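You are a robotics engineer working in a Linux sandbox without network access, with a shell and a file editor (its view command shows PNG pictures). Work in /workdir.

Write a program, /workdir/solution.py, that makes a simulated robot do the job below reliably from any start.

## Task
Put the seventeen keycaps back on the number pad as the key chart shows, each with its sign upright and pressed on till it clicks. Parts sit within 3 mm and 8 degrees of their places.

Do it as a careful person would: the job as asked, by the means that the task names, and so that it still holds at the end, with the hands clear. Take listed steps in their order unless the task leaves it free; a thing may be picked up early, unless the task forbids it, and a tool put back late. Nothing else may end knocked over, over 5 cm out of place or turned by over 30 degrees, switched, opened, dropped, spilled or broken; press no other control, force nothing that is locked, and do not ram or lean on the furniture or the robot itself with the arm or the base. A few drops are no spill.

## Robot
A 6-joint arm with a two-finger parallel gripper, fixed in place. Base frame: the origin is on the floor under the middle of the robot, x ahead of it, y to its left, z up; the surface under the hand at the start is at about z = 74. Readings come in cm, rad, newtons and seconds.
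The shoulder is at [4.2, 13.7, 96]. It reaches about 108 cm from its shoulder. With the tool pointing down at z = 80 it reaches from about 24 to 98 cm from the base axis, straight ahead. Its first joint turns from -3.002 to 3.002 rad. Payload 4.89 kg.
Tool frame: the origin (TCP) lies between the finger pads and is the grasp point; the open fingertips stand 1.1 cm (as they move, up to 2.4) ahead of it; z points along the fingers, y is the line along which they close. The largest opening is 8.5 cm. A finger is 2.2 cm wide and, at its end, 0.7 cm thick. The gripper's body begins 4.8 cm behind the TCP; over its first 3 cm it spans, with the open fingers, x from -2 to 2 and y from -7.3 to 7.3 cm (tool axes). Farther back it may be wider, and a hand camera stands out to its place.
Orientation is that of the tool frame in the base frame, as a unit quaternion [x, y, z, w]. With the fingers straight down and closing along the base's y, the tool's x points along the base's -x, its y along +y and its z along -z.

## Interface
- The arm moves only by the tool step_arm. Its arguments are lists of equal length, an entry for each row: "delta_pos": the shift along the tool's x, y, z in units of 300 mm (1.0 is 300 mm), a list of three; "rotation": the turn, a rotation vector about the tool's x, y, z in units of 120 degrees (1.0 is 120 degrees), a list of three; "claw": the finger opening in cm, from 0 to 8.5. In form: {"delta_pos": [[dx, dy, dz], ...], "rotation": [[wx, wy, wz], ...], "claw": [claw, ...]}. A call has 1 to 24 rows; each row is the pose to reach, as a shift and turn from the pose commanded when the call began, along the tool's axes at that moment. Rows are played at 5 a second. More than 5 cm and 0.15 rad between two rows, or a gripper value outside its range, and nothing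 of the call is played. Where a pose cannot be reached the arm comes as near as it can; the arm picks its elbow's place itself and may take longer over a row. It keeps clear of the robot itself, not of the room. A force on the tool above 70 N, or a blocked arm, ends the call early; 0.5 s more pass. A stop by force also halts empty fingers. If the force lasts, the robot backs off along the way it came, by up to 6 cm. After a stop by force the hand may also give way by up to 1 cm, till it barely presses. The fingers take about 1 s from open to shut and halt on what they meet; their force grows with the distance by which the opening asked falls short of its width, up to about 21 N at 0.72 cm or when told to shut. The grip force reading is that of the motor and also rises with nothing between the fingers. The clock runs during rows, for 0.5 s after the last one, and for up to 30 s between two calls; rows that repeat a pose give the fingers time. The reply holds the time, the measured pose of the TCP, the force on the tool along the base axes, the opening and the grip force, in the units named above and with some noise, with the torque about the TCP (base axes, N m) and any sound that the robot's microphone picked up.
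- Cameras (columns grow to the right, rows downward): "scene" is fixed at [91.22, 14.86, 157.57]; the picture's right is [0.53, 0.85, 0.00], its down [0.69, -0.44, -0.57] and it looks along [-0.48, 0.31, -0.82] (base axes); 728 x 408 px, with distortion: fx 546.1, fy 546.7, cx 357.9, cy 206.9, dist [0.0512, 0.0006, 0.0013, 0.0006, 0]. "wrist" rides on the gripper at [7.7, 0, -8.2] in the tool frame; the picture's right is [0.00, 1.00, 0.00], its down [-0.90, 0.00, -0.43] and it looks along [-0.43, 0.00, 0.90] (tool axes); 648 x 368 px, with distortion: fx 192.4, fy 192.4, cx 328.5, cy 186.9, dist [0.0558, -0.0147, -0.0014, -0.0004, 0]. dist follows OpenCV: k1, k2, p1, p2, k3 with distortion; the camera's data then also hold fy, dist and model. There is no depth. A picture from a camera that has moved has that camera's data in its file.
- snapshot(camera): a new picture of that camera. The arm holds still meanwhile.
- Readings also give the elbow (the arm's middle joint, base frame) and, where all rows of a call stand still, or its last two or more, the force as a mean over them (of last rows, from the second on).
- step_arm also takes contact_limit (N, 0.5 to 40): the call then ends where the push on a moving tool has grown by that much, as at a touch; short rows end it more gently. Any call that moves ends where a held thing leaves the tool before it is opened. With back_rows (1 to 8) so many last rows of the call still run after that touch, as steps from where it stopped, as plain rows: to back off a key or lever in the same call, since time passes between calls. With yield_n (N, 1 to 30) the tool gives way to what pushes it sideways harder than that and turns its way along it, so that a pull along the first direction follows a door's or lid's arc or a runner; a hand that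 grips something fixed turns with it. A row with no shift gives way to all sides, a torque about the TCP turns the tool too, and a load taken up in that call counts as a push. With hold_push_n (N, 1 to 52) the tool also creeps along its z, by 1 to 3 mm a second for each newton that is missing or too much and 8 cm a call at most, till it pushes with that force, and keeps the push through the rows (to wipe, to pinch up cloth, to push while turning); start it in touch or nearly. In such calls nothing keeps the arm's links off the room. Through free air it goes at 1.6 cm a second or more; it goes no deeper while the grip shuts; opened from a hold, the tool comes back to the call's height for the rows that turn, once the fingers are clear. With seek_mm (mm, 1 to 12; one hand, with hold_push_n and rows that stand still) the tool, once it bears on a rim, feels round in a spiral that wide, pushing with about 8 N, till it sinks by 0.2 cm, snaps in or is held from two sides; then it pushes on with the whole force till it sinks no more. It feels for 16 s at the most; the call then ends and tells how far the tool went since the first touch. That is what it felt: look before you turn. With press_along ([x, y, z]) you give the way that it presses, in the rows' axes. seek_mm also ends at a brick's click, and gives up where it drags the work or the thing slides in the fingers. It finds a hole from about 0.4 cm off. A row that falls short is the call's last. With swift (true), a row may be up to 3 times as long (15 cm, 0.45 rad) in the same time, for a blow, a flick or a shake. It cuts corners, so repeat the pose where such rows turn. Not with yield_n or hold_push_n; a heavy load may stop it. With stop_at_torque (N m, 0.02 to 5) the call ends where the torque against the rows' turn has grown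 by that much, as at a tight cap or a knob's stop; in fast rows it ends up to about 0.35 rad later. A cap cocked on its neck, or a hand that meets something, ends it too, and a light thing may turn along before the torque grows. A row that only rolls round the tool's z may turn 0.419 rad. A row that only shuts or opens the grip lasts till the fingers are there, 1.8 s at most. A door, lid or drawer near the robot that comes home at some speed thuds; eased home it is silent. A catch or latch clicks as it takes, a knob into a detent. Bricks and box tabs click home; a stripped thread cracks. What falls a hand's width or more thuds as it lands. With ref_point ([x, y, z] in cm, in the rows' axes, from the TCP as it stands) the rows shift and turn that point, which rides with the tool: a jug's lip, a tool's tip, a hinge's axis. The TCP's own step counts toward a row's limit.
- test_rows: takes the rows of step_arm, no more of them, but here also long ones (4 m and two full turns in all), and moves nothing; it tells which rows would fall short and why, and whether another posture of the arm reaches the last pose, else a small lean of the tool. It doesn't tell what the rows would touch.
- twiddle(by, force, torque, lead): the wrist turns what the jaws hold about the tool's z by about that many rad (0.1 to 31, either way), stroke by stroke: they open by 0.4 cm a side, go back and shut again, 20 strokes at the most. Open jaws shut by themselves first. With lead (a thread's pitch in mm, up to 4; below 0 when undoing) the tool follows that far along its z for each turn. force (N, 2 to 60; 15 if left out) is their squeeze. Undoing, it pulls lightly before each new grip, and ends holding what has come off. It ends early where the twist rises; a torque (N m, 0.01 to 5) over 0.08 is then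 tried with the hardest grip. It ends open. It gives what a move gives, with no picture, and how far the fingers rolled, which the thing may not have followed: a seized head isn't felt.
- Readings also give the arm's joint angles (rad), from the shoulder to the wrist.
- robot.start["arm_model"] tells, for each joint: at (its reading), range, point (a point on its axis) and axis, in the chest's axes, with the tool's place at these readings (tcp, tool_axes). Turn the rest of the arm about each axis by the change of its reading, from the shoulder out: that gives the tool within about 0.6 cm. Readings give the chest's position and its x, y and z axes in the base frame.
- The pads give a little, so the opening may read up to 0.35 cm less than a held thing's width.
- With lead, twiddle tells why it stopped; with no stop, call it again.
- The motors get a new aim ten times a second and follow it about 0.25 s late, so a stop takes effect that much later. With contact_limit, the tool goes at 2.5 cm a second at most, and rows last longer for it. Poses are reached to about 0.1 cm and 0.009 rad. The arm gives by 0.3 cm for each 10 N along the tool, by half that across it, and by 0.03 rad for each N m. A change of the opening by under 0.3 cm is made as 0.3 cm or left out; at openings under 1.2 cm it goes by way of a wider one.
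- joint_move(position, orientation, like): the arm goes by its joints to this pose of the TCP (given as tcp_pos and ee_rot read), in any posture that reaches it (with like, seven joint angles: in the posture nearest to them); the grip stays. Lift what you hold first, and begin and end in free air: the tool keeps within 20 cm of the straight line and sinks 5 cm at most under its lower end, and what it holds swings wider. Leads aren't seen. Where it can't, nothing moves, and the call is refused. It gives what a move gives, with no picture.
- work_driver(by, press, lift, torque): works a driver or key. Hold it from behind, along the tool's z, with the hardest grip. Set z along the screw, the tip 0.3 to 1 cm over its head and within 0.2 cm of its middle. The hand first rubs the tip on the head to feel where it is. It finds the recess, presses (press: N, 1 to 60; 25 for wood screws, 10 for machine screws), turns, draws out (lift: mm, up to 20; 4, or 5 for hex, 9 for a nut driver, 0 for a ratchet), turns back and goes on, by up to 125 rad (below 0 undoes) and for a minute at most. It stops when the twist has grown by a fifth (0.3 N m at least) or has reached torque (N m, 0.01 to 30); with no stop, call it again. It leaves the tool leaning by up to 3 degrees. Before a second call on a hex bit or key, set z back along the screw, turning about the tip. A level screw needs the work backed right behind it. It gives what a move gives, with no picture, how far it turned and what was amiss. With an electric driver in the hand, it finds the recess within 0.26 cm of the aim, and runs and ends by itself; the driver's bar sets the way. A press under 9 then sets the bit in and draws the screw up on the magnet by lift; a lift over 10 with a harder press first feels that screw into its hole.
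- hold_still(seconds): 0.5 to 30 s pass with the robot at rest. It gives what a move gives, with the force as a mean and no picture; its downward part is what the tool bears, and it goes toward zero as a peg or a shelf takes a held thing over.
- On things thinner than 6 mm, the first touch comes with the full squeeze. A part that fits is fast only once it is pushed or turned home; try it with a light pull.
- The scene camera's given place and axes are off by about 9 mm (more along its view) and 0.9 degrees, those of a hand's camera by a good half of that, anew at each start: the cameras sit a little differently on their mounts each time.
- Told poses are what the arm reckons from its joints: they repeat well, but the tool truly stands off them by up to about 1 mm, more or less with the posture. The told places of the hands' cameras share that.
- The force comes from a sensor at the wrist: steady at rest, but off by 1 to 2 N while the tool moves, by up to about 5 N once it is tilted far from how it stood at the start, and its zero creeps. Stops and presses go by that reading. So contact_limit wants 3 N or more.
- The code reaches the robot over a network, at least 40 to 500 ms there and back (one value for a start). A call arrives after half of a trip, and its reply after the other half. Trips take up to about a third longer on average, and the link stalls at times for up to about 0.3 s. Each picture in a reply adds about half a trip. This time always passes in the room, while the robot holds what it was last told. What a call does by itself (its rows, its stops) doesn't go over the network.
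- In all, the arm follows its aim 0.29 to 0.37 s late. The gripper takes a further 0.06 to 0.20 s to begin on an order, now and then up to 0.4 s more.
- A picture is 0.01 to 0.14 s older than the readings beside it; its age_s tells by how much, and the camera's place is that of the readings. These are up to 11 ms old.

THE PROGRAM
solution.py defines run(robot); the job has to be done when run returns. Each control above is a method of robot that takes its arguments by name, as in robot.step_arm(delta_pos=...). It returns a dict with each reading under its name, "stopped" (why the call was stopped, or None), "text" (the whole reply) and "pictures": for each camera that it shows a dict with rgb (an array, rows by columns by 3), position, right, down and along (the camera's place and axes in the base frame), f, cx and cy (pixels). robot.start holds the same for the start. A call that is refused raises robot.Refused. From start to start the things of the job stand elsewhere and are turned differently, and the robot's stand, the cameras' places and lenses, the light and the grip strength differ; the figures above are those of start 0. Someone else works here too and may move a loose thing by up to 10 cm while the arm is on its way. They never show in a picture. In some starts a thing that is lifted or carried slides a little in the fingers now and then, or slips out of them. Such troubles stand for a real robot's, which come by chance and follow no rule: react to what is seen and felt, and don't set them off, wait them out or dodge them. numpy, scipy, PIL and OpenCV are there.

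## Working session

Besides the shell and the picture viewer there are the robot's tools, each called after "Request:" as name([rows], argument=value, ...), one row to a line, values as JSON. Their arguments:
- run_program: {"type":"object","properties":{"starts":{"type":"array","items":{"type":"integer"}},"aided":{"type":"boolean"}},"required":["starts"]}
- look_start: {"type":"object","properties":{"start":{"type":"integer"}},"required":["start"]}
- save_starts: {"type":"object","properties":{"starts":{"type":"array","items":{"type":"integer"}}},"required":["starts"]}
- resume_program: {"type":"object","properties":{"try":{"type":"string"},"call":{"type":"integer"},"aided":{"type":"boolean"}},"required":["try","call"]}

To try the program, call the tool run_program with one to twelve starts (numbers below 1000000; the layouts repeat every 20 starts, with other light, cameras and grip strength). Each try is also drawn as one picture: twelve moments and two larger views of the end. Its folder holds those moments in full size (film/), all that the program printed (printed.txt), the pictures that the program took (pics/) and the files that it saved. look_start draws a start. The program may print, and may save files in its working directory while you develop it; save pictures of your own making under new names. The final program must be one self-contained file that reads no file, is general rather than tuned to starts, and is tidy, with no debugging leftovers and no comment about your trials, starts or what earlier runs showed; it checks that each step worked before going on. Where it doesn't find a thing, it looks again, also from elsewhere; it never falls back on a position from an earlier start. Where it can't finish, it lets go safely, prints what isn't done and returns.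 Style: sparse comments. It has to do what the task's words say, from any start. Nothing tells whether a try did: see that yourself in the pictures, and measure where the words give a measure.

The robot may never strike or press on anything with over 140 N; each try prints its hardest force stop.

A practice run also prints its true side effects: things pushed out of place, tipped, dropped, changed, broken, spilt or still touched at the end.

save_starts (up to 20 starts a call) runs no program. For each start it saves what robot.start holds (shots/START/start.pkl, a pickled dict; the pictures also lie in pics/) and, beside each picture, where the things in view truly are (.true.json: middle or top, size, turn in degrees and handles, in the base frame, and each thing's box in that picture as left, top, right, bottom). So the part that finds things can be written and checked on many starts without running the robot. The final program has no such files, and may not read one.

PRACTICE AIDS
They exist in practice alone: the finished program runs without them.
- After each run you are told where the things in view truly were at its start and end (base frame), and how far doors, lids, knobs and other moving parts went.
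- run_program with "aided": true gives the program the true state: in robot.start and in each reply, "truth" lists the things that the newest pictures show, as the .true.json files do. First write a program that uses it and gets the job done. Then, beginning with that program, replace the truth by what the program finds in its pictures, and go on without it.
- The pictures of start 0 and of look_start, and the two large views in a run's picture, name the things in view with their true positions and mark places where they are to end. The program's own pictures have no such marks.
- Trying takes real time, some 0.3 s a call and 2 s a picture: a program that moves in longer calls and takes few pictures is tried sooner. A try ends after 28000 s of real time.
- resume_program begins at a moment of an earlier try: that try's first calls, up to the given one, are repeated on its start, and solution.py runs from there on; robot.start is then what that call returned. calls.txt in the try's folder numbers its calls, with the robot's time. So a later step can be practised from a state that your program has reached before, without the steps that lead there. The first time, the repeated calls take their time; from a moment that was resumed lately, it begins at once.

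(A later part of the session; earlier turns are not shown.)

```bash
cd /workdir && ls && ls src dev && wc -l src/*.py && ls runs 2>/dev/null | tail -5
```

```text
dev
pics
runs
shots
solution.py
src
start0
v
dev:
ba1.py
base.py
blobset.pkl
brief.py
build.sh
cam.py
circ.py
ed.py
ex.py
exam.pkl
lib.py
mkatlas.py
mkpress.py
mkresume.py
pads.py
rl.py
show.py
t1.py
t10.py
t11.py
t12.py
t13.py
t14.py
t15.py
t16.py
t17.py
t18.py
t19.py
t2.py
t20.py
t21.py
t22.py
t23.py
t24.py
t25.py
t26.py
t27.py
t28.py
t29.py
t3.py
t30.py
t31.py
t32.py
t33.py
t34.py
t35.py
t36.py
t37.py
t38.py
t39.py
t4.py
t40.py
t41.py
t42.py
t43.py
t5.py
t6.py
t7.py
t8.py
t9.py
top.py
z_debug.py

src:
a_head.py
b_arm.py
c_view.py
d_pad.py
e_signs.py
f_caps.py
f_shape.py
g_room.py
h_grasp.py
i_job.py
   63 src/a_head.py
  120 src/b_arm.py
  126 src/c_view.py
   99 src/d_pad.py
   34 src/e_signs.py
  271 src/f_caps.py
   96 src/f_shape.py
  131 src/g_room.py
   57 src/h_grasp.py
  599 src/i_job.py
 1596 total
027_start413
027_start415
027_start416
027_start417
027_start418
```

```bash
cd /workdir && cat src/i_job.py
```

```text
SURE = 0.8


class Stuck(Exception):
    """The job cannot go on."""


class Job:
    def __init__(self, robot):
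        self.robot, self.arm = robot, Arm(robot)
        self.mount = self.pad = self.chart = self.holding = None
        self.seated, self.leads, self.slack, self.tries = set(), {}, {}, [0] * len(KEYS)
        self.failed_grasps, self.unread, self.duds = [], [], []
        self.sweep = self.rounds = 0
        self.jostled = False

    @property
    def missing(self):
        return [key for key in range(len(KEYS)) if key not in self.seated]

    @property
    def unfound(self):
        return [key for key in self.missing if key not in self.leads or self.leads[key].score < SURE]

    @property
    def far(self):
        """The heading of the pad's far side."""
        return self.pad.yaw + math.pi / 2

    # Looking and moving

    def look(self):
        arm = self.arm
        view = View(self.robot.snapshot(camera="wrist")["pictures"]["wrist"], arm.p, self.mount)
        view.hide_gripper(arm.p, arm.R, arm.width)
        if self.holding:
            view.hide(self.holding.held(arm.p, arm.R).outline())
        return view

    def chart_gap(self, p, R):
        return self.chart.gap(gripper_points(p, R, 3.0)) if self.chart else 9.0

    def allows(self, p, R):
        return self.chart_gap(p, R) > 1.0 and self.arm.solve(p, R) is not None

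    def obstacles(self, place):
        """The pad and the loose caps round a place."""
        caps = [lead.block() for lead in self.leads.values() if 1 < flat_distance(lead.middle, place) < 9]
        return caps + (self.pad.blocks(self.seated) if self.pad.covers(place, 9) else [])

    def raised(self, p, R, height=FREE_AIR, along=UP, least=0.0):
        """A position moved along a line till the hand and what it holds are this high over the board."""
        points = self.holding.outline(p, R) if self.holding else gripper_points(p, R, 3.0)
        return p + along * max(least, (self.pad.p[2] + height - points[:, 2].min()) / along[2])

    def travel(self, p, R, claw=None):
        """Goes from one pose in free air to another, round the chart where it is in the way."""
        arm = self.arm
        least = min(0.8, self.chart_gap(arm.p, arm.R) - 0.2, self.chart_gap(p, R) - 0.2)
        for detour in (0, 2, 4, 7, 11):
            away = detour * (UP - heading(self.far))
            stops = [(arm.p, arm.R)] + [(arm.p + away, arm.R), (p + away, R)] * bool(detour) + [(p, R)]
            if all(self.chart_gap(*pose) > least for leg in zip(stops, stops[1:]) for pose in arm.path(*leg)):
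                break
        return all(arm.move(*stop, claw=claw) for stop in stops[1:]) and np.linalg.norm(arm.p - p) < 0.5

    def look_from(self, target, offset, yaw=None, back=0.0):
        """A view of a place from about this offset, with the hand as near this yaw as can be; else None."""
        yaw = tilt_and_yaw(self.arm.R)[1] if yaw is None else yaw
        inward = unit(at_height(self.pad.p - 10 * heading(self.far) - target, 0))
        options = itertools.product((0, 4, 8, 13), (0, 0.3, 0.6), np.arange(-5, 7) * math.pi / 6)
        for shift, lean, change in sorted(options, key=lambda o: 0.8 * o[0] + 4 * o[1] + abs(o[2])):
            R = hand(yaw + change, lean)
            p = self.raised(target + offset + shift * inward - back * heading(yaw + change) - R @ CAMERA, R, LOOK_HEIGHT)
            x, y, z = (target - p) @ R - CAMERA
            if -0.42 * z < x < 0.1 * z and abs(y) < 1.15 * z and self.allows(p, R) and self.travel(p, R):
                return self.look()
        return None

    def look_at_pad(self, pad, distance, yaw=None):
        return self.look_from(pad.p + STEM_SEEN * UP, distance * UP, yaw, 0.19 * distance)

    def withdraw(self, height=FREE_AIR):
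        """Backs out along the fingers into free air."""
        arm = self.arm
        p = self.raised(arm.p, arm.R, height, -arm.R[:, 2], 0.5)
        for _ in range(3):
            arm.move(p, pace=1.5)
            if arm.p[2] > p[2] - 0.2:
                return

    # Getting to know the place

    def find_pad(self):
        arm = self.arm
        views = [View(picture) for picture in self.robot.start["pictures"].values()]
        high = max(arm.p[2], TABLE_Z + 30)
        home = at_height(arm.p, high)
        for glance in range(7):
            guesses, tried = sorted((guess for view in views for guess in pad_guesses(view)), key=lambda guess: -guess[0]), []
            while guesses and len(tried) < 3:
                place = guesses.pop(0)[1]
                R = hand(arm.bearing(place) + 0.4 * glance)
                p = at_height(place - 4 * R[:, 0], TABLE_Z + 15)
                if any(flat_distance(place, other) < 3 for other in tried) or arm.solve(p, R) is None:
                    continue
                tried.append(place)
                arm.move(at_height(arm.p, high), claw=0.0)
                arm.move(at_height(p, high), R)
                arm.move(p, R, contact_limit=TOUCH)
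                view = self.look()
                match = match_stems(stems_in(view, TABLE_Z + BOARD_THICKNESS + STEM_SEEN)[0], range(len(KEYS)), 0.15)
                if match:
                    self.pad = Pad(match[0] - STEM_SEEN * UP, match[1])
                    return
                guesses = pad_guesses(view)[:1] + guesses
            arm.move(at_height(arm.p, high))
            arm.move(home, hand(arm.bearing(home) + (-1) ** glance * 0.8 * ((glance + 1) // 2), 0.3))
            views = [self.look(), View(self.robot.snapshot(camera="scene")["pictures"]["scene"])]
        raise Stuck("the number pad was not found")

    def calibrate_camera(self):
        """Finds the camera's mount from the stems, and the board's height by touch."""
        sightings = []
        for change, ahead, aside, height in ((0, 3, -7, 8.5), (0, 3, 7, 8.5), (0, -2, 0, 7.5),
                                             (-1.4, 3, 0, 7.5), (1.4, 3, 0, 7.5), (2.8, 2, 0, 7.5)):
            yaw = self.far + change
            p = self.pad.p + ahead * heading(yaw) + aside * self.pad.R[:, 0] + height * UP
            R = next((hand(yaw + extra) for extra in (0, 0.4) if self.allows(p, hand(yaw + extra))), None)
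            if R is None or not self.travel(p, R, 8.5):
                continue
            view = self.look()
            points, pixels = stems_in(view, self.pad.p[2] + STEM_SEEN)
            match = match_stems(points, range(len(KEYS)), 0.15)
            if match:
                sightings.append((view, match[2], pixels[match[3]]))
        for touched in (False, True) if len(sightings) >= 5 else ():
            self.mount, middle, yaw, error = calibrate(sightings, self.pad.p + STEM_SEEN * UP, self.pad.yaw)
            if error > 0.35:
                break
            self.pad = Pad(middle - STEM_SEEN * UP, yaw)
            if touched:
                return True
            self.pad = Pad(at_height(middle, self.touch_board()), yaw)
        self.mount = None
        return False

    def spots_on_board(self):
        self.arm.claw = self.arm.claw if self.holding else 0.0
        view = self.look_from(self.pad.p - 3 * heading(self.far), 21 * UP, self.far)
        return free_spots(view, self.pad) if view else []

    def touch_board(self):
        arm, R = self.arm, hand(self.far)
        for spot in self.spots_on_board()[:3]:
            p = spot + tip_reach(0) * UP
            if self.allows(p, R) and self.travel(self.raised(p, R), R):
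                arm.move(p + 1.6 * UP, R, contact_limit=TOUCH)
                felt = []
                for _ in range(2):
                    if not arm.move(p - 1.5 * UP, R, pace=0.2, contact_limit=TOUCH):
                        arm.move(arm.p - 0.2 * UP)
                        felt.append(arm.p[2] - tip_reach(0))
                    arm.move(arm.p + 0.9 * UP)
                self.withdraw()
                if len(felt) == 2 and np.ptp(felt) < 0.15 and abs(felt[0] - spot[2]) < 1.0:
                    return np.mean(felt)
        return self.pad.p[2]

    def locate_chart(self):
        pad, views = self.pad, []
        for lean in (0.95, 0.6):
            R = hand(self.far, lean)
            places = [pad.p + pad.R @ [aside, 0, 24 * lean] for aside in (4, -4)]
            if all(self.allows(p, R) for p in places):
                self.travel(pad.p + 14 * UP, hand(self.far), 0.0)
                views = [self.look() for p in places if self.travel(p, R)]
                break
        assumed = Block(pad.p + pad.R @ [0, 16.5, 0], pad.R @ turn([1.05, 0, 0]), [24, 28, 0.5])
        self.chart = len(views) == 2 and find_chart(views, pad) or assumed

    def follow_pad(self):
        """Finds the pad anew round its last place; True if it has moved."""
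        for change, distance in ((0, 19), (1.5, 19), (-1.5, 19), (3, 24)):
            view = self.look_at_pad(self.pad, distance, self.far + change)
            pad = view and self.pad.sought(view, self.seated)
            view = pad and self.look_at_pad(pad, 13)
            pad = view and pad.sought(view, self.seated)
            if pad:
                moved = not pad.is_at(self.pad, range(len(KEYS)))
                self.pad, self.jostled = pad, False
                return moved
        raise Stuck("the number pad was lost from sight")

    def pad_stays(self, view, keys=range(len(KEYS))):
        pad, agreeing, others = self.pad.sighted(view, self.seated)
        if len(others) > 0.2 * len(agreeing) + 1:
            pad = self.pad.sought(view, self.seated)
        return pad is not None and pad.is_at(self.pad, keys)

    # Finding the caps

    def keep(self, cap):
        self.leads[cap.key] = Cap(cap.key, cap.p, cap.R, max(cap.score, SURE + 0.08))

    def note(self, readings):
        """Keeps the likeliest reading of a loose cap as the lead to its key."""
        for cap in readings:
            rivals = [lead for lead in self.leads.values() if lead.key == cap.key or flat_distance(lead.p, cap.p) < 1.5]
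            doubted = any(flat_distance(cap.p, dud) < 3 for dud in self.duds)
            if cap.score < max(SURE if doubted else 0.65, readings[0].score - 0.05):
                return
            if cap.key not in self.seated and all(cap.score > lead.score for lead in rivals):
                for lead in rivals:
                    del self.leads[lead.key]
                self.leads[cap.key] = cap
                return

    def scan(self, view):
        """Notes the upright caps in a view, and whatever else might be a cap."""
        z, read = self.pad.p[2] + CAP_HEIGHT - 0.15, []

        def on_chart(p):
            return self.chart.gap(p + np.outer(np.linspace(0, 0.8, 20), view.p - p)) < 0.3

        for p in lumps(view, z):
            if self.pad.covers(p, 0.5) or on_chart(p) or any(flat_distance(p, cap.p) < 2.2 for cap in read):
                continue
            readings = read_cap(p, [view], range(len(KEYS)), 1.9, z_slack=0.05)
            read += [cap for cap in readings[:1] if cap.score > 0.88]
            for cap in readings:
                cap.score -= 0.004 * flat_distance(cap.p, view.p)
            self.note(readings)
        rest = view.without(self.leads.values())
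        rest.hide(self.pad.p + box((-4.3, 4.3), (-5.4, 6.6), (0, CLICKED_TOP - 0.6)) @ self.pad.R.T)
        self.unread += [blob for blob in blobs(rest, z + 0.2) if not on_chart(blob[1])]

    def scan_pad(self):
        view = self.look_at_pad(self.pad, 15)
        if view and not self.pad_stays(view):
            self.follow_pad()
            view = self.look()
        if view:
            for key in self.missing:
                cap = fit_cap(self.pad.cap(key), [view], 0.01, 0.05)
                self.note([cap] * self.rests_on_stem(cap))
            self.unread += self.pad.strays(view.without(self.leads.values()), self.seated)

    def read_unread(self, near, count, wanted):
        """Has a closer look at the likeliest things that showed no sign from above, till the wanted keys are found."""
        things, self.unread, visited = self.unread, [], []
        for _, p in sorted(things, key=lambda thing: 0.008 * flat_distance(thing[1], near) - thing[0]):
            wanted = [key for key in wanted if key in self.unfound]
            known = visited + self.duds + [lead.middle for lead in self.leads.values()]
            if wanted and len(visited) < count and all(flat_distance(p, other) > 1.3 for other in known):
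                visited.append(p)
                cap = self.circle(p, wanted + self.unfound)
                if cap:
                    self.keep(cap)

    def search_near(self, place, key):
        """Looks round the place where a cap was lost."""
        self.arm.claw, self.unread = 0.0, []
        for change in (0, 2.6):
            view = self.look_from(at_height(place, self.pad.p[2] + 1), 18 * UP, tilt_and_yaw(self.arm.R)[1] + change)
            if view:
                self.scan(view)
            if key not in self.unfound:
                return
        if self.pad.covers(place, 6):
            self.scan_pad()
        self.read_unread(place, 3, [key])

    def survey(self):
        """Looks over the table round the pad, farther out and from other sides in later sweeps."""
        self.arm.claw, self.unread, sweep = 0.0, [], self.sweep
        self.duds = self.duds if sweep % 3 else []
        if sweep:
            self.scan_pad()
        columns, rows = ((-24, 0, 24), (-20, -7, 6)) if sweep % 2 == 0 else ((-38, -13, 13, 38), (-30, -14, 0, 13))
        for i, y in enumerate(rows):
            for x in columns[::-1 if i % 2 else 1]:
                view = self.look_from(self.pad.p + self.pad.R @ [x, y, 1], 19 * UP, self.far + 1.3 * (sweep // 2))
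                if view:
                    self.scan(view)
                if sweep and not self.unfound:
                    return
        if sweep:
            self.read_unread(self.pad.p, 6, self.unfound)

    def accepted(self, readings, views, least, margin):
        """The loose cap that readings from several sides leave no doubt about, or None."""
        loose = [cap for cap in readings if all(self.pad.cap(key).block().gap(cap.middle[None]) > 0 for key in self.seated)]
        if not loose or loose[0].sights < 2 or loose[0].score < least:
            return None
        if any(flat_distance(rival.p, loose[0].p) < 1.6 and rival.score > loose[0].score - margin for rival in loose[1:]):
            return None
        cap = fit_cap(loose[0], views)
        if not -1.0 < cap.outline()[:, 2].min() - self.pad.p[2] < 3.9:
            return None
        upright = cap if cap.tilt < 0.18 else fit_cap(Cap(cap.key, cap.p, spin(cap.yaw)), views, 0.4, 0.001)
        levels = self.pad.p[2] + CAP_HEIGHT + np.array([0, -BOARD_THICKNESS, CLICKED_TOP])
        level = levels[abs(levels - upright.p[2]).argmin()]
        if upright.score < cap.score - 0.01 or abs(level - upright.p[2]) > 0.2:
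            return cap
        flat = fit_cap(Cap(cap.key, at_height(upright.p, level), spin(upright.yaw)), views, 0.04, 0.001)
        return Cap(cap.key, flat.p, spin(flat.yaw), cap.score)

    def circle(self, place, keys):
        """Goes round a place to find a cap that lies any way up; if no sign shows, it is taken for one of the keys."""
        self.arm.claw, self.rounds = 0.0, self.rounds + 1
        first = self.far + 0.3 + 0.45 * (self.rounds % 3)
        views = [self.look_from(place, 14 * UP + 11 * heading(first + 1.55 * side)) for side in range(4)]
        views = [view for view in views if view]
        blocks = self.obstacles(place)

        def room(points):
            return np.min([block.gaps(points) for block in blocks] + [points[:, 2] - self.pad.p[2] + BOARD_THICKNESS], 0)

        shapes = {HALF[key].max(): key for key in reversed(keys)}.values() if len(views) > 2 else []
        body = max((cap for key in shapes for cap in fit_body(key, place, views, room)), key=lambda cap: cap.score, default=None)
        if body is None or body.score < 0.49 - 0.015 * self.sweep:
            cap = self.accepted(read_cap(place, views, self.missing, 2.4, 1.0), views, 0.75, 0.04)
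            self.duds += [] if cap or self.pad.covers(place, 1) else [place]
            return cap
        named = body.tilt < 0.6 and self.accepted(read_cap(body.p, views, self.missing, 0.4), views, 0.7, 0.04)
        return named or Cap(body.key, body.p, body.R)

    def examine(self, lead):
        """Reads an upright cap from close by, if it can be last from above its grasp; None if there is none."""
        level = Cap(lead.key, lead.p, spin(lead.yaw))
        grasp = self.choose_grasp(level)
        yaw = tilt_and_yaw(grasp.tool(level)[1])[1] if grasp else self.arm.bearing(lead.p)
        self.arm.claw = grasp.opening if grasp else 3.0
        views = [self.look_from(lead.p, 14 * UP + 4 * heading(yaw + math.pi / 2), yaw)]
        if grasp and grasp.fits_pad and lead.tilt < 0.25 and self.travel(*self.hover(level, grasp)):
            views.append(self.look())
        for change in (-1.6, 3.1, 0.4, None):
            views = [view for view in views if view]
            readings = read_cap(lead.p, views, self.missing, 1.3) if len(views) > 1 else []
            cap = self.accepted(readings, views, 0.64, 0.04 if change else 0.0)
            if cap or change is None or len(views) > 2 and (not readings or readings[0].score < 0.5):
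                return cap
            views.append(self.look_from(lead.p, 14 * UP + 5 * heading(yaw + change)))

    # Handling the caps

    def hover(self, cap, grasp):
        p, R = grasp.tool(cap)
        return self.raised(p, R, FREE_AIR, -R[:, 2], 2.5), R

    def choose_grasp(self, cap):
        """The grasp that has room and brings the cap nearest to the pad; None if none can be reached."""
        blocks = self.obstacles(cap.middle)
        floor = self.pad.p[2] - BOARD_THICKNESS * (cap.outline()[:, 2].min() < self.pad.p[2] - 0.25)
        best, best_cost = None, np.inf
        for grasp in grasps_for(cap.key):
            p, R = grasp.tool(cap)
            direct = grasp.fits_pad and cap.tilt < 1e-3
            cost = 0.3 * (grasp.width > 2) + 1.5 * (1 + R[2, 2]) + 0.5 * abs(grasp.shift) + 1.2 * (1 - grasp.play)
            cost += 0 if direct else 3 + 4 * (0.75 - grasp.bite) + 0.3 * abs(grasp.lean)
            cost += 4 * sum(flat_distance(place, cap.p) < 0.6 and np.trace(other.T @ R) > 2.85 for place, other in self.failed_grasps)
            if R[2, 2] > -0.5 or cost >= best_cost:
                continue
            points, above = gripper_points(p, R, grasp.opening), self.hover(cap, grasp)
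            room = min([block.gap(points) for block in blocks] + [points[:, 2].min() - floor])
            chart_room = min(self.chart.gap(points), self.chart_gap(*above))
            cost += 18 * max(0.22 - room, 0) + max(0.5 - room, 0) + 0.5 * max(3 - chart_room, 0) + 3 * grasp.landing()[1]
            cost += 6 * max(self.pad.p[2] + 0.1 - points[:, 2].min(), 0)
            if cost >= best_cost or chart_room < 0.4 or room < -0.55:
                continue
            here = self.arm.solve(p, R)
            if here is None or self.arm.solve(*above) is None:
                continue
            cost += 0.03 * abs(here[5] - self.arm.q[5])
            if direct:
                p, R = grasp.tool(self.pad.cap(cap.key))
                there = self.arm.solve(p, R)
                cost += 3 if there is None else 0.1 * abs(there[5] - here[5]) + 0.07 * (5 + R[:, 0] @ (p - self.pad.p))
            if cost < best_cost:
                best, best_cost = grasp, cost
        return best

    def holds(self):
        return self.holding is not None and -0.5 < self.arm.width - self.holding.width < 0.35

    def pick(self, cap, grasp):
        arm, (p, R) = self.arm, grasp.tool(cap)
        self.jostled |= self.pad.covers(cap.p, 2.5)
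        if self.travel(*self.hover(cap, grasp), grasp.opening) and arm.move(p, R, pace=0.5, contact_limit=TOUCH):
            arm.settle(p, R)
            arm.grip(0.0)
            self.holding = grasp
            if self.holds():
                return True
            self.holding = None
            arm.grip(grasp.opening)
        self.failed_grasps.append((cap.p, R))
        self.withdraw()
        return False

    def carry_height(self, p, R, least):
        """The lowest height of the tool at which the held cap passes over everything, and could fall clear of the fingers."""
        points = self.holding.outline(p, R)
        ground = np.where(self.pad.covers(points, 0.9), self.pad.p[2] + CLICKED_TOP, self.pad.p[2] + least)
        for lead in self.leads.values():
            near = np.linalg.norm((points - lead.middle)[:, :2], axis=1) < np.linalg.norm(HALF[lead.key]) + 0.9
            ground[near] = np.maximum(ground[near], lead.outline()[:, 2].max())
        fall = max(self.holding.bite, GRIP_DEPTH) + tip_reach(0) - tip_reach(self.holding.width) + 0.2
        return p[2] + (ground + fall - points[:, 2]).max()

    def carry(self, p, R):
        """Takes the held cap to above a pose, and keeps it low so that a slip does no harm."""
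        arm = self.arm
        gap = min(0.8, self.chart_gap(arm.p, arm.R) - 0.2)
        for least in (0.0, FREE_AIR):
            for detour in (0, 3, 6, 10):
                stops = [(arm.p, arm.R), (arm.p - detour * heading(self.far), arm.R), (p, R)]
                poses = [pose for leg in zip(stops, stops[1:]) for pose in arm.path(*leg, 0.8)]
                rows = np.arange(len(poses))
                heights = (np.array([self.carry_height(*pose, least) for pose in poses]) - abs(rows[:, None] - rows)).max(1)
                poses = [(at_height(pose[0], z), pose[1]) for pose, z in zip(poses, heights)]
                if all(self.chart_gap(*pose) > gap for pose in poses):
                    break
            lifted = arm.move(at_height(arm.p, heights[0]), pace=0.5, contact_limit=15)
            if lifted and self.holds() and arm.follow(poses, contact_limit=6 if self.holding.fits_pad else 10):
                return self.holds()
            if not self.holds():
                break
        return False

    def let_go(self):
        self.arm.grip(self.arm.width + 0.75)
        self.holding = None
        self.withdraw()

    def set_down(self, spots):
        """Lays the held cap on a free part of the board, as near upright as the grasp allows."""
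        arm, grasp = self.arm, self.holding
        spots = sorted(spots, key=lambda spot: flat_distance(spot, arm.p) + 1.3 * flat_distance(spot, self.pad.p))
        hands = [hand(tilt_and_yaw(arm.R)[1] + change, grasp.landing()[0]) for change in (0, 0.8, -0.8, 1.6, -1.6, 2.4, -2.4, 3.1)]
        # A cap that lands on its side is to face away from the chart, where the hand has room to right it.
        hands.sort(key=lambda R: round(1.5 * grasp.held(0 * UP, R).R[:, 2] @ heading(self.far)))
        for R, spot in itertools.product(hands, spots[:4]):
            p = spot - at_height(grasp.held(0 * UP, R).middle, grasp.outline(0 * UP, R)[:, 2].min())
            clear = all(block.gap(gripper_points(p, R, grasp.width + 0.75)) > 0.5 for block in self.obstacles(spot))
            if self.holds() and clear and self.allows(p, R) and self.carry(p, R):
                arm.move(p - 0.2 * UP, R, pace=0.15, contact_limit=TOUCH)
                if self.holds():
                    self.keep(grasp.held(arm.p, arm.R))
                    self.let_go()
                    return

    def place(self):
        """Lowers the held cap's socket over its stem and lets it drop on; False if that fails."""
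        arm, grasp = self.arm, self.holding
        moved = True
        for _ in range(4):
            p, R = grasp.tool(self.pad.cap(grasp.key, RELEASE_TOP))
            if not self.allows(p, R) or not self.carry(p, R):
                return False
            if not moved or self.pad_stays(self.look(), [grasp.key]):
                break
            moved = self.follow_pad()
        for offset in (0, 0, 0.17, -0.17, 0.32, -0.32):
            aim = p + offset * R[:, 0]
            arm.move(aim + 1.05 * UP, R, contact_limit=TOUCH)
            arm.settle(aim + 1.05 * UP, R)
            arm.move(aim, R, pace=0.15, contact_limit=TOUCH)
            if not self.holds():
                break
            if arm.p[2] < p[2] + 0.42:
                self.let_go()
                return True
        return False

    def rests_on_stem(self, cap):
        meant = self.pad.cap(cap.key, RESTING_TOP)
        return (cap.score > 0.55 and flat_distance(cap.p, meant.p) < 0.22 and abs(cap.p[2] - meant.p[2]) < 0.3
                and cap.tilt < 0.2 and abs(wrap(cap.yaw - meant.yaw)) < 0.11)

    def hangs_on_stem(self, cap, slack):
        """Whether a cap is near enough to its place for a press to level it."""
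        meant = self.pad.cap(cap.key, RESTING_TOP)
        off = flat_distance(cap.middle, meant.p) / 0.27, abs(cap.p[2] - meant.p[2]) / 0.35, abs(wrap(cap.yaw - meant.yaw)) / 0.11
        return cap.score > 0.55 and cap.tilt < 0.65 and max(off) < slack

    def press(self, cap):
        """Presses a cap on with the shut fingers till it clicks."""
        arm, key = self.arm, cap.key
        p = self.pad.spot(key, RESTING_TOP + tip_reach(0))
        hands = [hand(self.pad.yaw + side * math.pi / 2) for side in range(4) if HALF[key][side % 2] == HALF[key].max()]
        R = max(hands, key=lambda R: R[:, 0] @ arm.R[:, 0] + 3 * self.allows(p, R))
        above = self.raised(p, R, FREE_AIR + 2 * cap.tilt)
        if not self.travel(above, R, 0.0):
            return False
        arm.settle(above, R)
        arm.heard = ""
        arm.move(p - 0.3 * UP, R, pace=0.15, contact_limit=TOUCH)
        for deeper in (0.5, 0.25, 0.25):
            if not arm.clicked and arm.p[2] < p[2] + 0.3:
                arm.move(at_height(p, arm.p[2] - deeper), R, pace=0.2)
        home = arm.clicked or self.rests_on_stem(cap) and arm.p[2] < p[2] - 0.7 * (RESTING_TOP - CLICKED_TOP)
        self.withdraw()
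        return home

    def put_on(self, key):
        """One try at a key: each step is checked, and a cap that has gone astray is looked for."""
        if self.jostled:
            self.arm.claw = 0.0
            self.follow_pad()
        lead = self.leads.pop(key)
        self.tries[key] += 1
        cap = lead.tilt < 0.6 and self.examine(lead) or self.circle(lead.middle, [key] + self.unfound)
        if cap is None:
            return self.search_near(lead.p, key)
        key = cap.key
        self.keep(cap)
        # Where a press has failed the cap is grasped next, and the other way round.
        slack = self.slack.pop(key, 1.0)
        if not (self.rests_on_stem(cap) or self.hangs_on_stem(cap, slack)):
            grasp = self.choose_grasp(cap)
            direct = grasp and grasp.fits_pad and cap.tilt < 1e-3
            spots = self.spots_on_board() if grasp and not direct else []
            if grasp is None or not self.pick(cap, grasp):
                self.slack[key] = 2.5
                return
            del self.leads[key]
            if not (direct and self.place()):
                if self.holds():
                    self.set_down(spots or self.spots_on_board())
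                if self.holds():
                    raise Stuck("there is no free place to set a keycap down")
                if self.holding:
                    place, self.holding = self.holding.held(self.arm.p, self.arm.R).p, None
                    self.withdraw(LOOK_HEIGHT)
                    self.search_near(place, key)
                return
            self.keep(self.pad.cap(key, RESTING_TOP))
            cap = fit_cap(self.leads[key], [self.look()], 0.01, 0.15)
            if not self.rests_on_stem(cap):
                return
        if self.press(cap):
            self.seated.add(key)
            del self.leads[key]
        else:
            self.slack[key] = 0.0

    def review(self):
        """Looks over the pad; a key that is not seen in its place counts as missing again."""
        doubtful, self.arm.claw = set(self.seated), 0.0
        for change in (0, 1.6, -1.6):
            view = doubtful and self.look_at_pad(self.pad, 13, self.far + change)
            if view and not self.pad_stays(view):
                self.follow_pad()
                view = self.look()
            if view:
                doubtful = {key for key in doubtful if not self.rests_on_stem(fit_cap(self.pad.cap(key), [view], 0.01, 0.05))}
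        self.seated -= doubtful

    def work(self):
        for _ in range(3):
            self.find_pad()
            if self.calibrate_camera():
                break
        else:
            raise Stuck("the hand's camera could not be calibrated on the pad")
        self.locate_chart()
        for self.sweep in range(6):
            self.survey()
            while due := [lead for lead in self.leads.values() if self.tries[lead.key] < 7 + 2 * self.sweep]:
                self.put_on(min(due, key=lambda lead: (self.tries[lead.key] // 5, flat_distance(lead.p, self.pad.p))).key)
            if not self.missing or self.sweep > 1:
                self.review()
            if not self.missing:
                return

    def finish(self):
        arm = self.arm
        if self.holds():
            arm.move(at_height(arm.p, self.pad.p[2]), pace=0.5, contact_limit=TOUCH)
            self.let_go()
        arm.move(at_height(arm.p, max(arm.p[2], TABLE_Z + 18)))
        arm.grip(8.5)


def run(robot):
    job = Job(robot)
    try:
        job.work()
    except (Stuck, robot.Refused, np.linalg.LinAlgError, cv2.error) as trouble:
        print("Stopped:", trouble)
    job.finish()
    if job.missing:
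        print("Not on the pad:", ", ".join(KEYS[key] for key in job.missing))
    else:
        print("All seventeen keycaps are on the pad and pressed home.")
```

```bash
cd /workdir && python3 dev/brief.py 027/400 | cut -c1-220 | tail -120
```

```text
106 + e:+@42,60 t0 G
132 + e:+@53,52 t6 DONE
186 1 e:1@60,41 t24 G(-0.25,0.75,0.0) set_do
204 1 e:1@59,47 t0 G
228 1 e:1@47,49 t4 DONE
245 9 e:9@36,55 t0 G
275 9 e:9@51,53 t2 DONE
356 En e:Enter@56,65 t0 G
384 En e:Enter@53,48 t4 DONE
472 3 e:3@35,40 t21 G(0.25,0.75,0.0) set_do
527 / e:/@27,50 t16 G(0.25,0.75,0.0) set_do
547 / e:/@41,48 t0 G
571 / e:/@49,55 t4 DONE
586 * e:*@73,51 t0 G
613 * e:*@51,55 t6 DONE
629 0 e:0@73,63 t27 G(-0.65,0.75,0.0) set_do
```

```bash
cd /workdir && cat src/a_head.py src/b_arm.py src/h_grasp.py; cat dev/brief.py; cat dev/pads.py
```

```text
"""Puts the seventeen keycaps back on the number pad. Lengths are in cm, angles in rad."""
import base64
import copy
import itertools
import math

import cv2
import numpy as np
from scipy.optimize import least_squares, minimize
from scipy.spatial.transform import Rotation

UP = np.array([0.0, 0.0, 1.0])
TABLE_Z = 74.0


def turn(rotvec):
    return cv2.Rodrigues(np.asarray(rotvec, float))[0]


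def rotvec_of(R):
    return Rotation.from_matrix(R).as_rotvec()


def spin(angle):
    return turn(UP * angle)


def heading(angle):
    return np.array([math.cos(angle), math.sin(angle), 0.0])


def wrap(angle):
    return (angle + math.pi) % (2 * math.pi) - math.pi


def unit(v):
    return v / max(np.linalg.norm(v), 1e-9)


def at_height(p, z):
    return np.array([p[0], p[1], z])


def flat_distance(a, b):
    return math.hypot(a[0] - b[0], a[1] - b[1])


def tilt_of(axis):
    """The rotation vector that takes the vertical to this axis."""
    across = np.cross(UP, axis)
    return unit(across) * math.atan2(np.linalg.norm(across), axis[2])


def hand(yaw, lean=0.0):
    """Fingers down, the camera facing along yaw; a positive lean points the fingers ahead."""
    return spin(yaw) @ turn([0, -lean, 0]) @ np.diag([-1.0, 1.0, -1.0])


def tilt_and_yaw(R):
    tilt = tilt_of(-R[:, 2])
    x = turn(-tilt) @ R[:, 0]
    return tilt, math.atan2(-x[1], -x[0])


class Arm:
    """Moves the tool to poses in the base frame and knows what the joints allow."""

    def __init__(self, robot):
        self.robot = robot
        self.reading = robot.start
        self.claw = min(8.5, robot.start["grip_width"])
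        self.heard = ""
        model = robot.start["arm_model"]
        self.used = [i for i, axis in enumerate(model["axis"]) if any(axis)]
        chest, axes = np.array(robot.start["chest position"]), np.array(robot.start["chest axes"])
        self.q0 = np.array(model["at"])[self.used]
        self.limits = np.array(model["range"])[self.used]
        self.points = np.array(model["point"])[self.used] @ axes + chest
        self.axes = np.array(model["axis"])[self.used] @ axes
        self.p0 = np.array(model["tcp"]) @ axes + chest
        self.R0 = (np.array(model["tool_axes"]) @ axes).T

    @property
    def p(self):
        return np.array(self.reading["tcp_pos"], float)

    @property
    def R(self):
        return Rotation.from_quat(self.reading["ee_rot"]).as_matrix()

    @property
    def q(self):
        return np.array(self.reading["joint angles"])[self.used]

    @property
    def width(self):
        return self.reading["grip_width"]

    @property
    def clicked(self):
        return "snap" in self.heard or "click" in self.heard

    def bearing(self, p):
        return math.atan2(p[1] - self.points[0][1], p[0] - self.points[0][0])

    def forward(self, q):
        R, t, points, axes = np.eye(3), np.zeros(3), [], []
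        for point, axis, angle in zip(self.points, self.axes, q - self.q0):
            points.append(R @ point + t)
            axes.append(R @ axis)
            step = turn(axis * angle)
            R, t = R @ step, t + R @ (point - step @ point)
        p = R @ self.p0 + t
        return p, R @ self.R0, np.vstack([np.cross(axes, p - np.array(points)).T, 30 * np.array(axes).T])

    def solve(self, p, R):
        """The joint angles for a pose, or None where it is not comfortably in reach."""
        q = self.q0.copy()
        q[0] += wrap(self.bearing(p) - self.bearing(self.p0))
        q[5] += q[0] - self.q0[0] - tilt_and_yaw(R)[1] + tilt_and_yaw(self.R0)[1]
        for _ in range(25):
            now_p, now_R, J = self.forward(q)
            error = np.r_[p - now_p, 30 * rotvec_of(R @ now_R.T)]
            if np.linalg.norm(error) < 0.03:
                q[5] = wrap(q[5])
                margin = np.array([0.08, 0.08, 0.3, 0.08, 0.08, 0.08])
                inside = (q > self.limits[:, 0] + margin) & (q < self.limits[:, 1] - margin)
                return q if inside.all() and abs(math.sin(q[4])) > 0.3 else None
            step = J.T @ np.linalg.solve(J @ J.T + 0.5 * np.eye(6), error)
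            q += step * min(1.0, 0.4 / np.abs(step).max())
        return None

    def play(self, poses, **options):
        """Plays (position, orientation) rows; True if all of them ran."""
        p, R = self.p, self.R
        self.reading = self.robot.step_arm(
            delta_pos=[(R.T @ (to_p - p) / 30).tolist() for to_p, _ in poses],
            rotation=[(rotvec_of(R.T @ to_R) / math.radians(120)).tolist() for _, to_R in poses],
            claw=[float(self.claw)] * len(poses), **options)
        self.heard += " ".join(line for line in self.reading["text"].splitlines() if line.startswith("heard"))
        return not self.reading["stopped"]

    def path(self, start, end, pace=4.0):
        """The rows of a straight move that turns the wrist the way round that its range allows."""
        (tilt0, yaw0), (tilt1, yaw1) = tilt_and_yaw(start[1]), tilt_and_yaw(end[1])
        swing = wrap(yaw1 - yaw0)
        if abs(swing) > 0.05:
            q0 = self.q if np.array_equal(start[0], self.p) else self.solve(*start)
            q1 = self.solve(*end)
            if q0 is not None and q1 is not None:
                swing += 2 * math.pi * round((q1[0] - q0[0] - q1[5] + q0[5] - swing) / (2 * math.pi))
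        angle = abs(swing) + np.linalg.norm(tilt1 - tilt0)
        count = max(1, math.ceil(np.linalg.norm(end[0] - start[0]) / pace), math.ceil(angle / 0.12))
        return [(start[0] + s * (end[0] - start[0]), turn(tilt0 + s * (tilt1 - tilt0)) @ hand(yaw0 + s * swing))
                for s in np.arange(1, count + 1) / count]

    def follow(self, poses, **options):
        poses = poses + poses[-1:]
        size = math.ceil(len(poses) / math.ceil(len(poses) / 22))
        for i in range(0, len(poses), size):
            p, R = poses[i]
            astray = np.linalg.norm(p - self.p) > 4.9 or np.linalg.norm(rotvec_of(self.R.T @ R)) > 0.148
            if astray or not self.play(poses[i:i + size], **options):
                return False
        return True

    def move(self, p, R=None, claw=None, pace=4.0, **options):
        self.claw = self.claw if claw is None else claw
        return self.follow(self.path((self.p, self.R), (p, self.R if R is None else R), pace), **options)

    def settle(self, p, R, tolerance=0.05):
        """Trims away what a move has left of its error."""
        for _ in range(3):
            if np.linalg.norm(self.p - p) < tolerance and np.linalg.norm(rotvec_of(self.R.T @ R)) < 0.008:
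                break
            if not self.move(p, R):
                return False
        return True

    def grip(self, claw):
        self.claw = claw
        return self.play([(self.p, self.R)] * 4)



CAMERA = np.array([7.7, 0.0, -8.2])
GRIP_DEPTH = 0.4
TOUCH = 4.0
ON_ITS_SIDE = math.pi / 2 + math.atan2(TAPER, CAP_HEIGHT)


class Grasp:
    """A way to hold a cap: sides 0 to 3 take it by two walls, 4 to 7 by its top and its foot.

    lean tips the hand about the line of the fingers, bite is how far the fingers reach over the cap,
    shift moves them along their width, and play is how much wider than the cap they open.
    """

    def __init__(self, key, side, lean=0.0, bite=GRIP_DEPTH, shift=0.0, play=1.0):
        self.key, self.lean, self.bite, self.shift, self.play = key, lean, bite, shift, play
        self.by_walls = side < 4
        frame = spin(side * math.pi / 2) @ turn([0 if self.by_walls else math.pi / 2, 0, 0])
        self.length, self.width, height = np.r_[2 * HALF[key], CAP_HEIGHT] @ abs(frame)
        self.opening = self.width + play
        self.fits_pad = self.by_walls and lean == 0 and bite == GRIP_DEPTH and shift == 0
        self.turn = frame @ hand(0, lean)
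        extent = (self.length - TAPER) / 2 * abs(math.sin(lean)) + height / 2 * abs(math.cos(lean))
        self.offset = self.turn @ [shift, 0, bite - extent - tip_reach(self.width - 0.2)] - CAP_HEIGHT / 2 * UP

    def tool(self, cap):
        """The tool's pose that holds a cap so."""
        return cap.p + cap.R @ self.offset, cap.R @ self.turn

    def held(self, p, R):
        """The cap in a tool at this pose."""
        cap_R = R @ self.turn.T
        return Cap(self.key, p - cap_R @ self.offset, cap_R)

    def outline(self, p, R):
        return np.vstack([gripper_points(p, R, self.width), self.held(p, R).outline()])

    def landing(self):
        """The hand's lean that sets the cap down best, and how many turns the cap then is from upright."""
        side = 1 + 0.7 * (self.length > 2)
        for pitch, turns in ((0, 0), (ON_ITS_SIDE, side), (-ON_ITS_SIDE, side), (math.pi, 2)) if self.by_walls else ((0, 1.2),):
            needed = wrap(self.lean - pitch)
            lean = float(np.clip(needed, -0.85, 0.55))
            R = hand(0, lean)
            drop = self.held(0 * UP, R).outline()[:, 2].min() - self.outline(0 * UP, R)[:, 2].min()
            if abs(needed - lean) < 0.27 and drop < 0.3:
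                return lean, turns + abs(needed - lean) + drop
        return None, np.inf


def grasps_for(key):
    leans = (0, 0.25, 0.45, 0.65, 0.85, 1.1, 1.35, 1.6, 1.85, 2.1, 2.35, 2.6, 2.85, math.pi)
    yield from (Grasp(key, side, play=play) for play in (1.0, 0.55) for side in range(4))
    for lean, sign, side in itertools.product(leans, (1, -1), range(8)):
        if (sign > 0 or 0 < lean < math.pi) and (side < 4 or lean < 0.7):
            yield from (Grasp(key, side, sign * lean, *way) for way in itertools.product((0.75, 0.5, 0.2), (0, 0.4, -0.4), (1.0, 0.55)))
import re,sys
L=open('runs/%s/trace.txt'%sys.argv[1].replace('/','_start')).read().split('\n'); K='NL / * - 7 8 9 + 4 5 6 1 2 3 En 0 .'.split()
lo,hi=(int(x) for x in sys.argv[2:4]) if len(sys.argv)>3 else (0,99999)
rows=[]
for i,l in enumerate(L):
    s=l.strip(); top=not l.startswith(' ')
    if top and '->' not in s: rows.append([i,'%d %s'%(i,K[int(s.split()[1])] if s.startswith('put_on') else s)]); continue
    a=None
    if m:=re.match(r'(examine|circle)-> <(.*?) \[([^\]]*)\] tilt (\S+)',s): a='%s:%s@%s t%s'%(m[1][0],m[2],','.join('%.0f'%float(x) for x in m[3].split()[:2]),m[4])
    elif s.startswith('circle '): a='o'
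    elif m:=re.match(r'pick .*<G .* w (\S+) lean (\S+) bite (\S+) shift (\S+) land \[(\S+) (\S+)\]',s): a='G' if m[2]=='0.00' and m[3]=='0.40' else 'G(%s,%s,%.1f)'%(m[2],m[3],float(m[6]))
    elif s.startswith('choose_grasp-> None'): a='noG'
    elif s in('pick-> False','press-> False','place-> False') or s.startswith(('carry-> False','pad_stays-> False')): a='!'+s.split('-')[0]
    elif s=='press-> True': a='DONE'
    elif s.split(' ')[0] in('set_down','search_near','DROP','follow_pad'): a=s.split(' ')[0][:6]
    elif 'left the tool' in s: a='SLIP'
    if a: rows[-1].append(a)
for r in rows:
    t=' '.join(r[1:]).replace('DROP !carry !place search','DROP')
    if lo<=r[0]<hi and not re.fullmatch(r'\d+ \S+ e:.*? t0 G DONE',t) and len(r)>2: print(t)
exec(open('/workdir/dev/rl.py').read())
T=[]
for d in sorted(glob.glob('/workdir/runs/%s_start*'%sys.argv[1])):
    r=Run(os.path.basename(d)); i=max(k for k,m in enumerate(r.meta) if 'review' in m['tag']); v=r.view(i); pad=Pad(*r.meta[i]['pad'])
    x,y=np.meshgrid(np.arange(-4.6,4.6,0.045),np.arange(5.6,-5.4,-0.045))
    g=pad.p+np.dstack([x,y,0*x+CLICKED_TOP])@pad.R.T
    im=np.uint8(np.clip(v.sample(v.rgb,g),0,255)).copy(); cv2.putText(im,d.split('start')[1],(2,12),0,0.45,(255,255,0)); T.append(im)
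    c=fit_cap(pad.cap(16),[v],0.01,0.05); print(d[-3:],'dot off %.2f yaw %.1f s %.2f'%(flat_distance(c.p,pad.spot(16,0)),np.degrees(wrap(c.yaw-pad.yaw)),c.score),end=' | ')
sheet(T,6)
```

```bash
cd /workdir && sed -n 586,630p runs/027_start400/trace.txt | cut -c1-240; ls runs/027_start400; cat runs/027_start400/printed.txt | tail -20
```

```text
  press-> True
put_on  2
  examine  <* [73.34 51.04 75.39] tilt 2 yaw -140.0 s 0.93/1>
    choose_grasp-> <G * w 2.80 lean 0.00 bite 0.40 shift 0.0 land [0.000 0.000]> <-  <* [73.34 51.04 75.39] tilt 0 yaw -140.0 s 0.00/0>
    v90 call 444
    v91 call 446
    read_cap-> [<* [73.42 51.04 75.26] tilt 3 yaw -139.7 s 0.94/2> <4 [73.44 51.06 75.27] tilt 9 yaw -138.4 s 0.29/2> <7 [73.77 50.66 75.2 ] tilt 8 yaw 48.6 s 0.16/2>] <- [73.34 51.04 75.39] [v90 v91]
  examine-> <* [73.42 51.04 75.25] tilt 0 yaw -140.0 s 0.94/0>
  choose_grasp-> <G * w 2.80 lean 0.00 bite 0.40 shift 0.0 land [0.000 0.000]> <-  <* [73.42 51.04 75.25] tilt 0 yaw -140.0 s 0.94/0>
  pick  <* [73.42 51.04 75.25] tilt 0 yaw -140.0 s 0.94/0> <G * w 2.80 lean 0.00 bite 0.40 shift 0.0 land [0.000 0.000]>
    c447 t923 [73.5  51.   80.74] F [-0.5, -0.6, 0.1] w 2.81 
    c448 t925 [73.41 51.09 77.27] F [-0.7, 0.2, 0.4] w 2.81 
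    c449 t927 [73.41 51.02 77.17] F [-1.1, 0.0, 0.1] w 2.81 
    c450 t928 [73.4  51.03 77.26] F [-0.9, -0.4, 0.7] w 2.81 
    c451 t930 [73.41 51.03 77.27] F [-0.6, -0.2, 0.1] w 1.58 
  pick-> True
  place 
    carry-> True <-  [50.99 54.59 80.19]
    v92 call 455
    pad_stays-> True <-  v92
    c456 t945 [50.97 54.59 81.2 ] F [-0.4, -0.6, 0.4] w 1.58 
    c457 t946 [50.96 54.58 81.21] F [0.1, -0.1, 0.1] w 1.58 
    c458 t949 [51.05 54.55 80.26] F [-0.7, 0.2, 0.5] w 1.58 
    c459 t951 [51.05 54.55 80.26] F [-0.8, -0.2, 0.0] w 2.27 
    c460 t952 [51.04 54.54 80.71] F [-0.8, 0.0, -0.5] w 2.3 
  place-> True
  v93 call 461
  fit_cap-> <* [50.99 54.66 77.87] tilt 6 yaw 4.8 s 0.37/1> <- <* [50.99 54.59 77.86] tilt 0 yaw -0.2 s 0.88/0> [v93]
put_on  2
  examine  <* [50.99 54.59 77.86] tilt 0 yaw -0.2 s 0.88/0>
    choose_grasp-> <G * w 2.80 lean 0.00 bite 0.40 shift 0.0 land [0.000 0.000]> <-  <* [50.99 54.59 77.86] tilt 0 yaw -0.2 s 0.00/0>
    v94 call 463
    v95 call 465
    read_cap-> [<* [50.94 54.62 77.96] tilt 6 yaw 5.1 s 0.94/2> <7 [49.99 55.06 77.71] tilt 40 yaw -173.6 s 0.44/2> <4 [50.92 54.61 77.97] tilt 6 yaw 5.7 s 0.28/2>] <- [50.99 54.59 77.86] [v94 v95]
  examine-> <* [50.94 54.62 77.96] tilt 6 yaw 5.1 s 0.94/2>
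  press  <* [50.94 54.62 77.96] tilt 6 yaw 5.1 s 0.94/2>
    c466 t963 [50.99 54.67 80.88] F [-0.4, -0.2, 0.4] w 0.0 
    c467 t965 [51.02 54.55 80.89] F [-0.8, -0.2, 0.4] w 0.0 
    c468 t966 [50.96 54.57 80.96] F [-0.5, -0.4, 0.0] w 0.0 
    c469 t968 [50.99 54.57 80.29] F [0.1, -0.4, 1.5] w 0.0 stopped in row 8: the force on the tool changed by as much a
    c470 t970 [51.   54.57 80.17] F [-1.8, -1.9, 9.1] w 0.0  heard: snap
    c471 t971 [51.   54.56 80.28] F [-0.5, -0.7, -0.1] w 0.0 
    c472 t972 [51.   54.56 80.79] F [-0.2, 0.2, -0.2] w 0.0 
  press-> True
put_on  15
calls.txt
film
film.png
pics
printed.txt
solution.py
trace.txt
views.pkl
All seventeen keycaps are on the pad and pressed home.
dev: t 1198 real 1597 calls 573 pics 112 {'put_on': 27, 'pick': 21, 'set_down': 4, 'search_near': 0, 'circle': 0, 'follow_pad': 0, 'survey': 1} drops 0 slips 0
```

```bash
cd /workdir && python3 dev/pads.py 027; cat dev/rl.py
```

```text
400 dot off 0.01 yaw -0.9 s 0.96 | 405 dot off 0.05 yaw 0.9 s 0.97 | 407 dot off 0.03 yaw 0.6 s 0.98 | 408 dot off 0.04 yaw 0.7 s 0.93 | 409 dot off 0.01 yaw 1.4 s 0.94 | 410 dot off 0.01 yaw -0.5 s 0.93 | 412 dot off 0.03 yaw 0.1 s 0.94 | 413 dot off 0.04 yaw 0.6 s 0.97 | 415 dot off 0.04 yaw -0.0 s 0.95 | 416 dot off 0.05 yaw 0.2 s 0.93 | 417 dot off 0.05 yaw -0.2 s 0.97 | 418 dot off 0.03 yaw -0.5 s 0.94 | import pickle, glob, json, time, sys, os
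exec(''.join(open(f).read() for f in sorted(glob.glob('/workdir/src/*.py'))))
np.set_printoptions(precision=3,suppress=True,linewidth=170)
NAMES='lock slash star minus seven eight nine plus four five six one two three enter zero dot'.split()
class Run:
    def __init__(s,name):
        s.dir='/workdir/runs/'+name; s.meta=pickle.load(open(s.dir+'/views.pkl','rb'))
        s.mount=s.meta[-1]['mount']; s.files=sorted(glob.glob(s.dir+'/pics/*_wrist.png'),key=lambda f:int(os.path.basename(f).split('_')[0]))[1:]
    def view(s,i):
        m=s.meta[i]; f=s.files[i][:-4]
        pic=json.load(open(f+'.json')); pic['rgb']=cv2.imread(f+'.png')[...,::-1]
        v=View(pic,m['p'],s.mount); v.hide_gripper(m['p'],m['R'],m['width']); return v
    def truth(s,i,key):
        for t in s.meta[i]['truth'] or []:
            if t['name'].startswith(NAMES[key]): return t
def crop(v,p,size=70,z=4,cap=None,mask=False):
    u=np.round(v.project(p)); im=v.rgb.copy()
    if mask: im[v.clear==0]+=[40,0,0]
    im=cv2.getRectSubPix(im,(size,size),(float(u[0]),float(u[1])))
    im=np.uint8(np.clip(cv2.resize(im,None,fx=z,fy=z,interpolation=cv2.INTER_CUBIC),0,255)).copy()
    if cap is not None:
        o=(v.project(cap.corners()[[4,5,7,6]])-u+size/2)*z-.5
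        cv2.polylines(im,[np.int32(o)],True,(255,0,0),1)
    return im
def sheet(tiles,n,name='a'):
    tiles=list(tiles); tiles+= [tiles[0]*0]*(-len(tiles)%n)
    cv2.imwrite('/workdir/v/%s.png'%name,np.vstack([np.hstack(tiles[i:i+n]) for i in range(0,len(tiles),n)])[...,::-1])
def overlay(v,p,cap,size=56,z=4):
    u=np.round(v.project(p)); im=crop(v,p,size,z)
    if cap is not None:
        b=Body(cap.key); pts=cap.middle+b.parts[0]@cap.R.T
        vis=np.maximum(*[((f@cap.R.T)*(v.p-pts)).sum(1) for f in b.parts[2:]])>0
        for q,top in zip(pts[vis&~b.inner],b.parts[0][vis&~b.inner,2]>0.56):
            o=(v.project(q)-u+size/2)*z-.5; cv2.circle(im,(int(o[0]),int(o[1])),1,(255,255,0) if top else (255,0,0),-1)
    return im
def show(c): return '<%s mid %s tilt %.0f dir %.0f s %.3f>'%((KEYS+['u','uw'])[c.key],np.round(c.middle,2),np.degrees(c.tilt),np.degrees(np.arctan2(c.R[1,2],c.R[0,2])),c.score)
```

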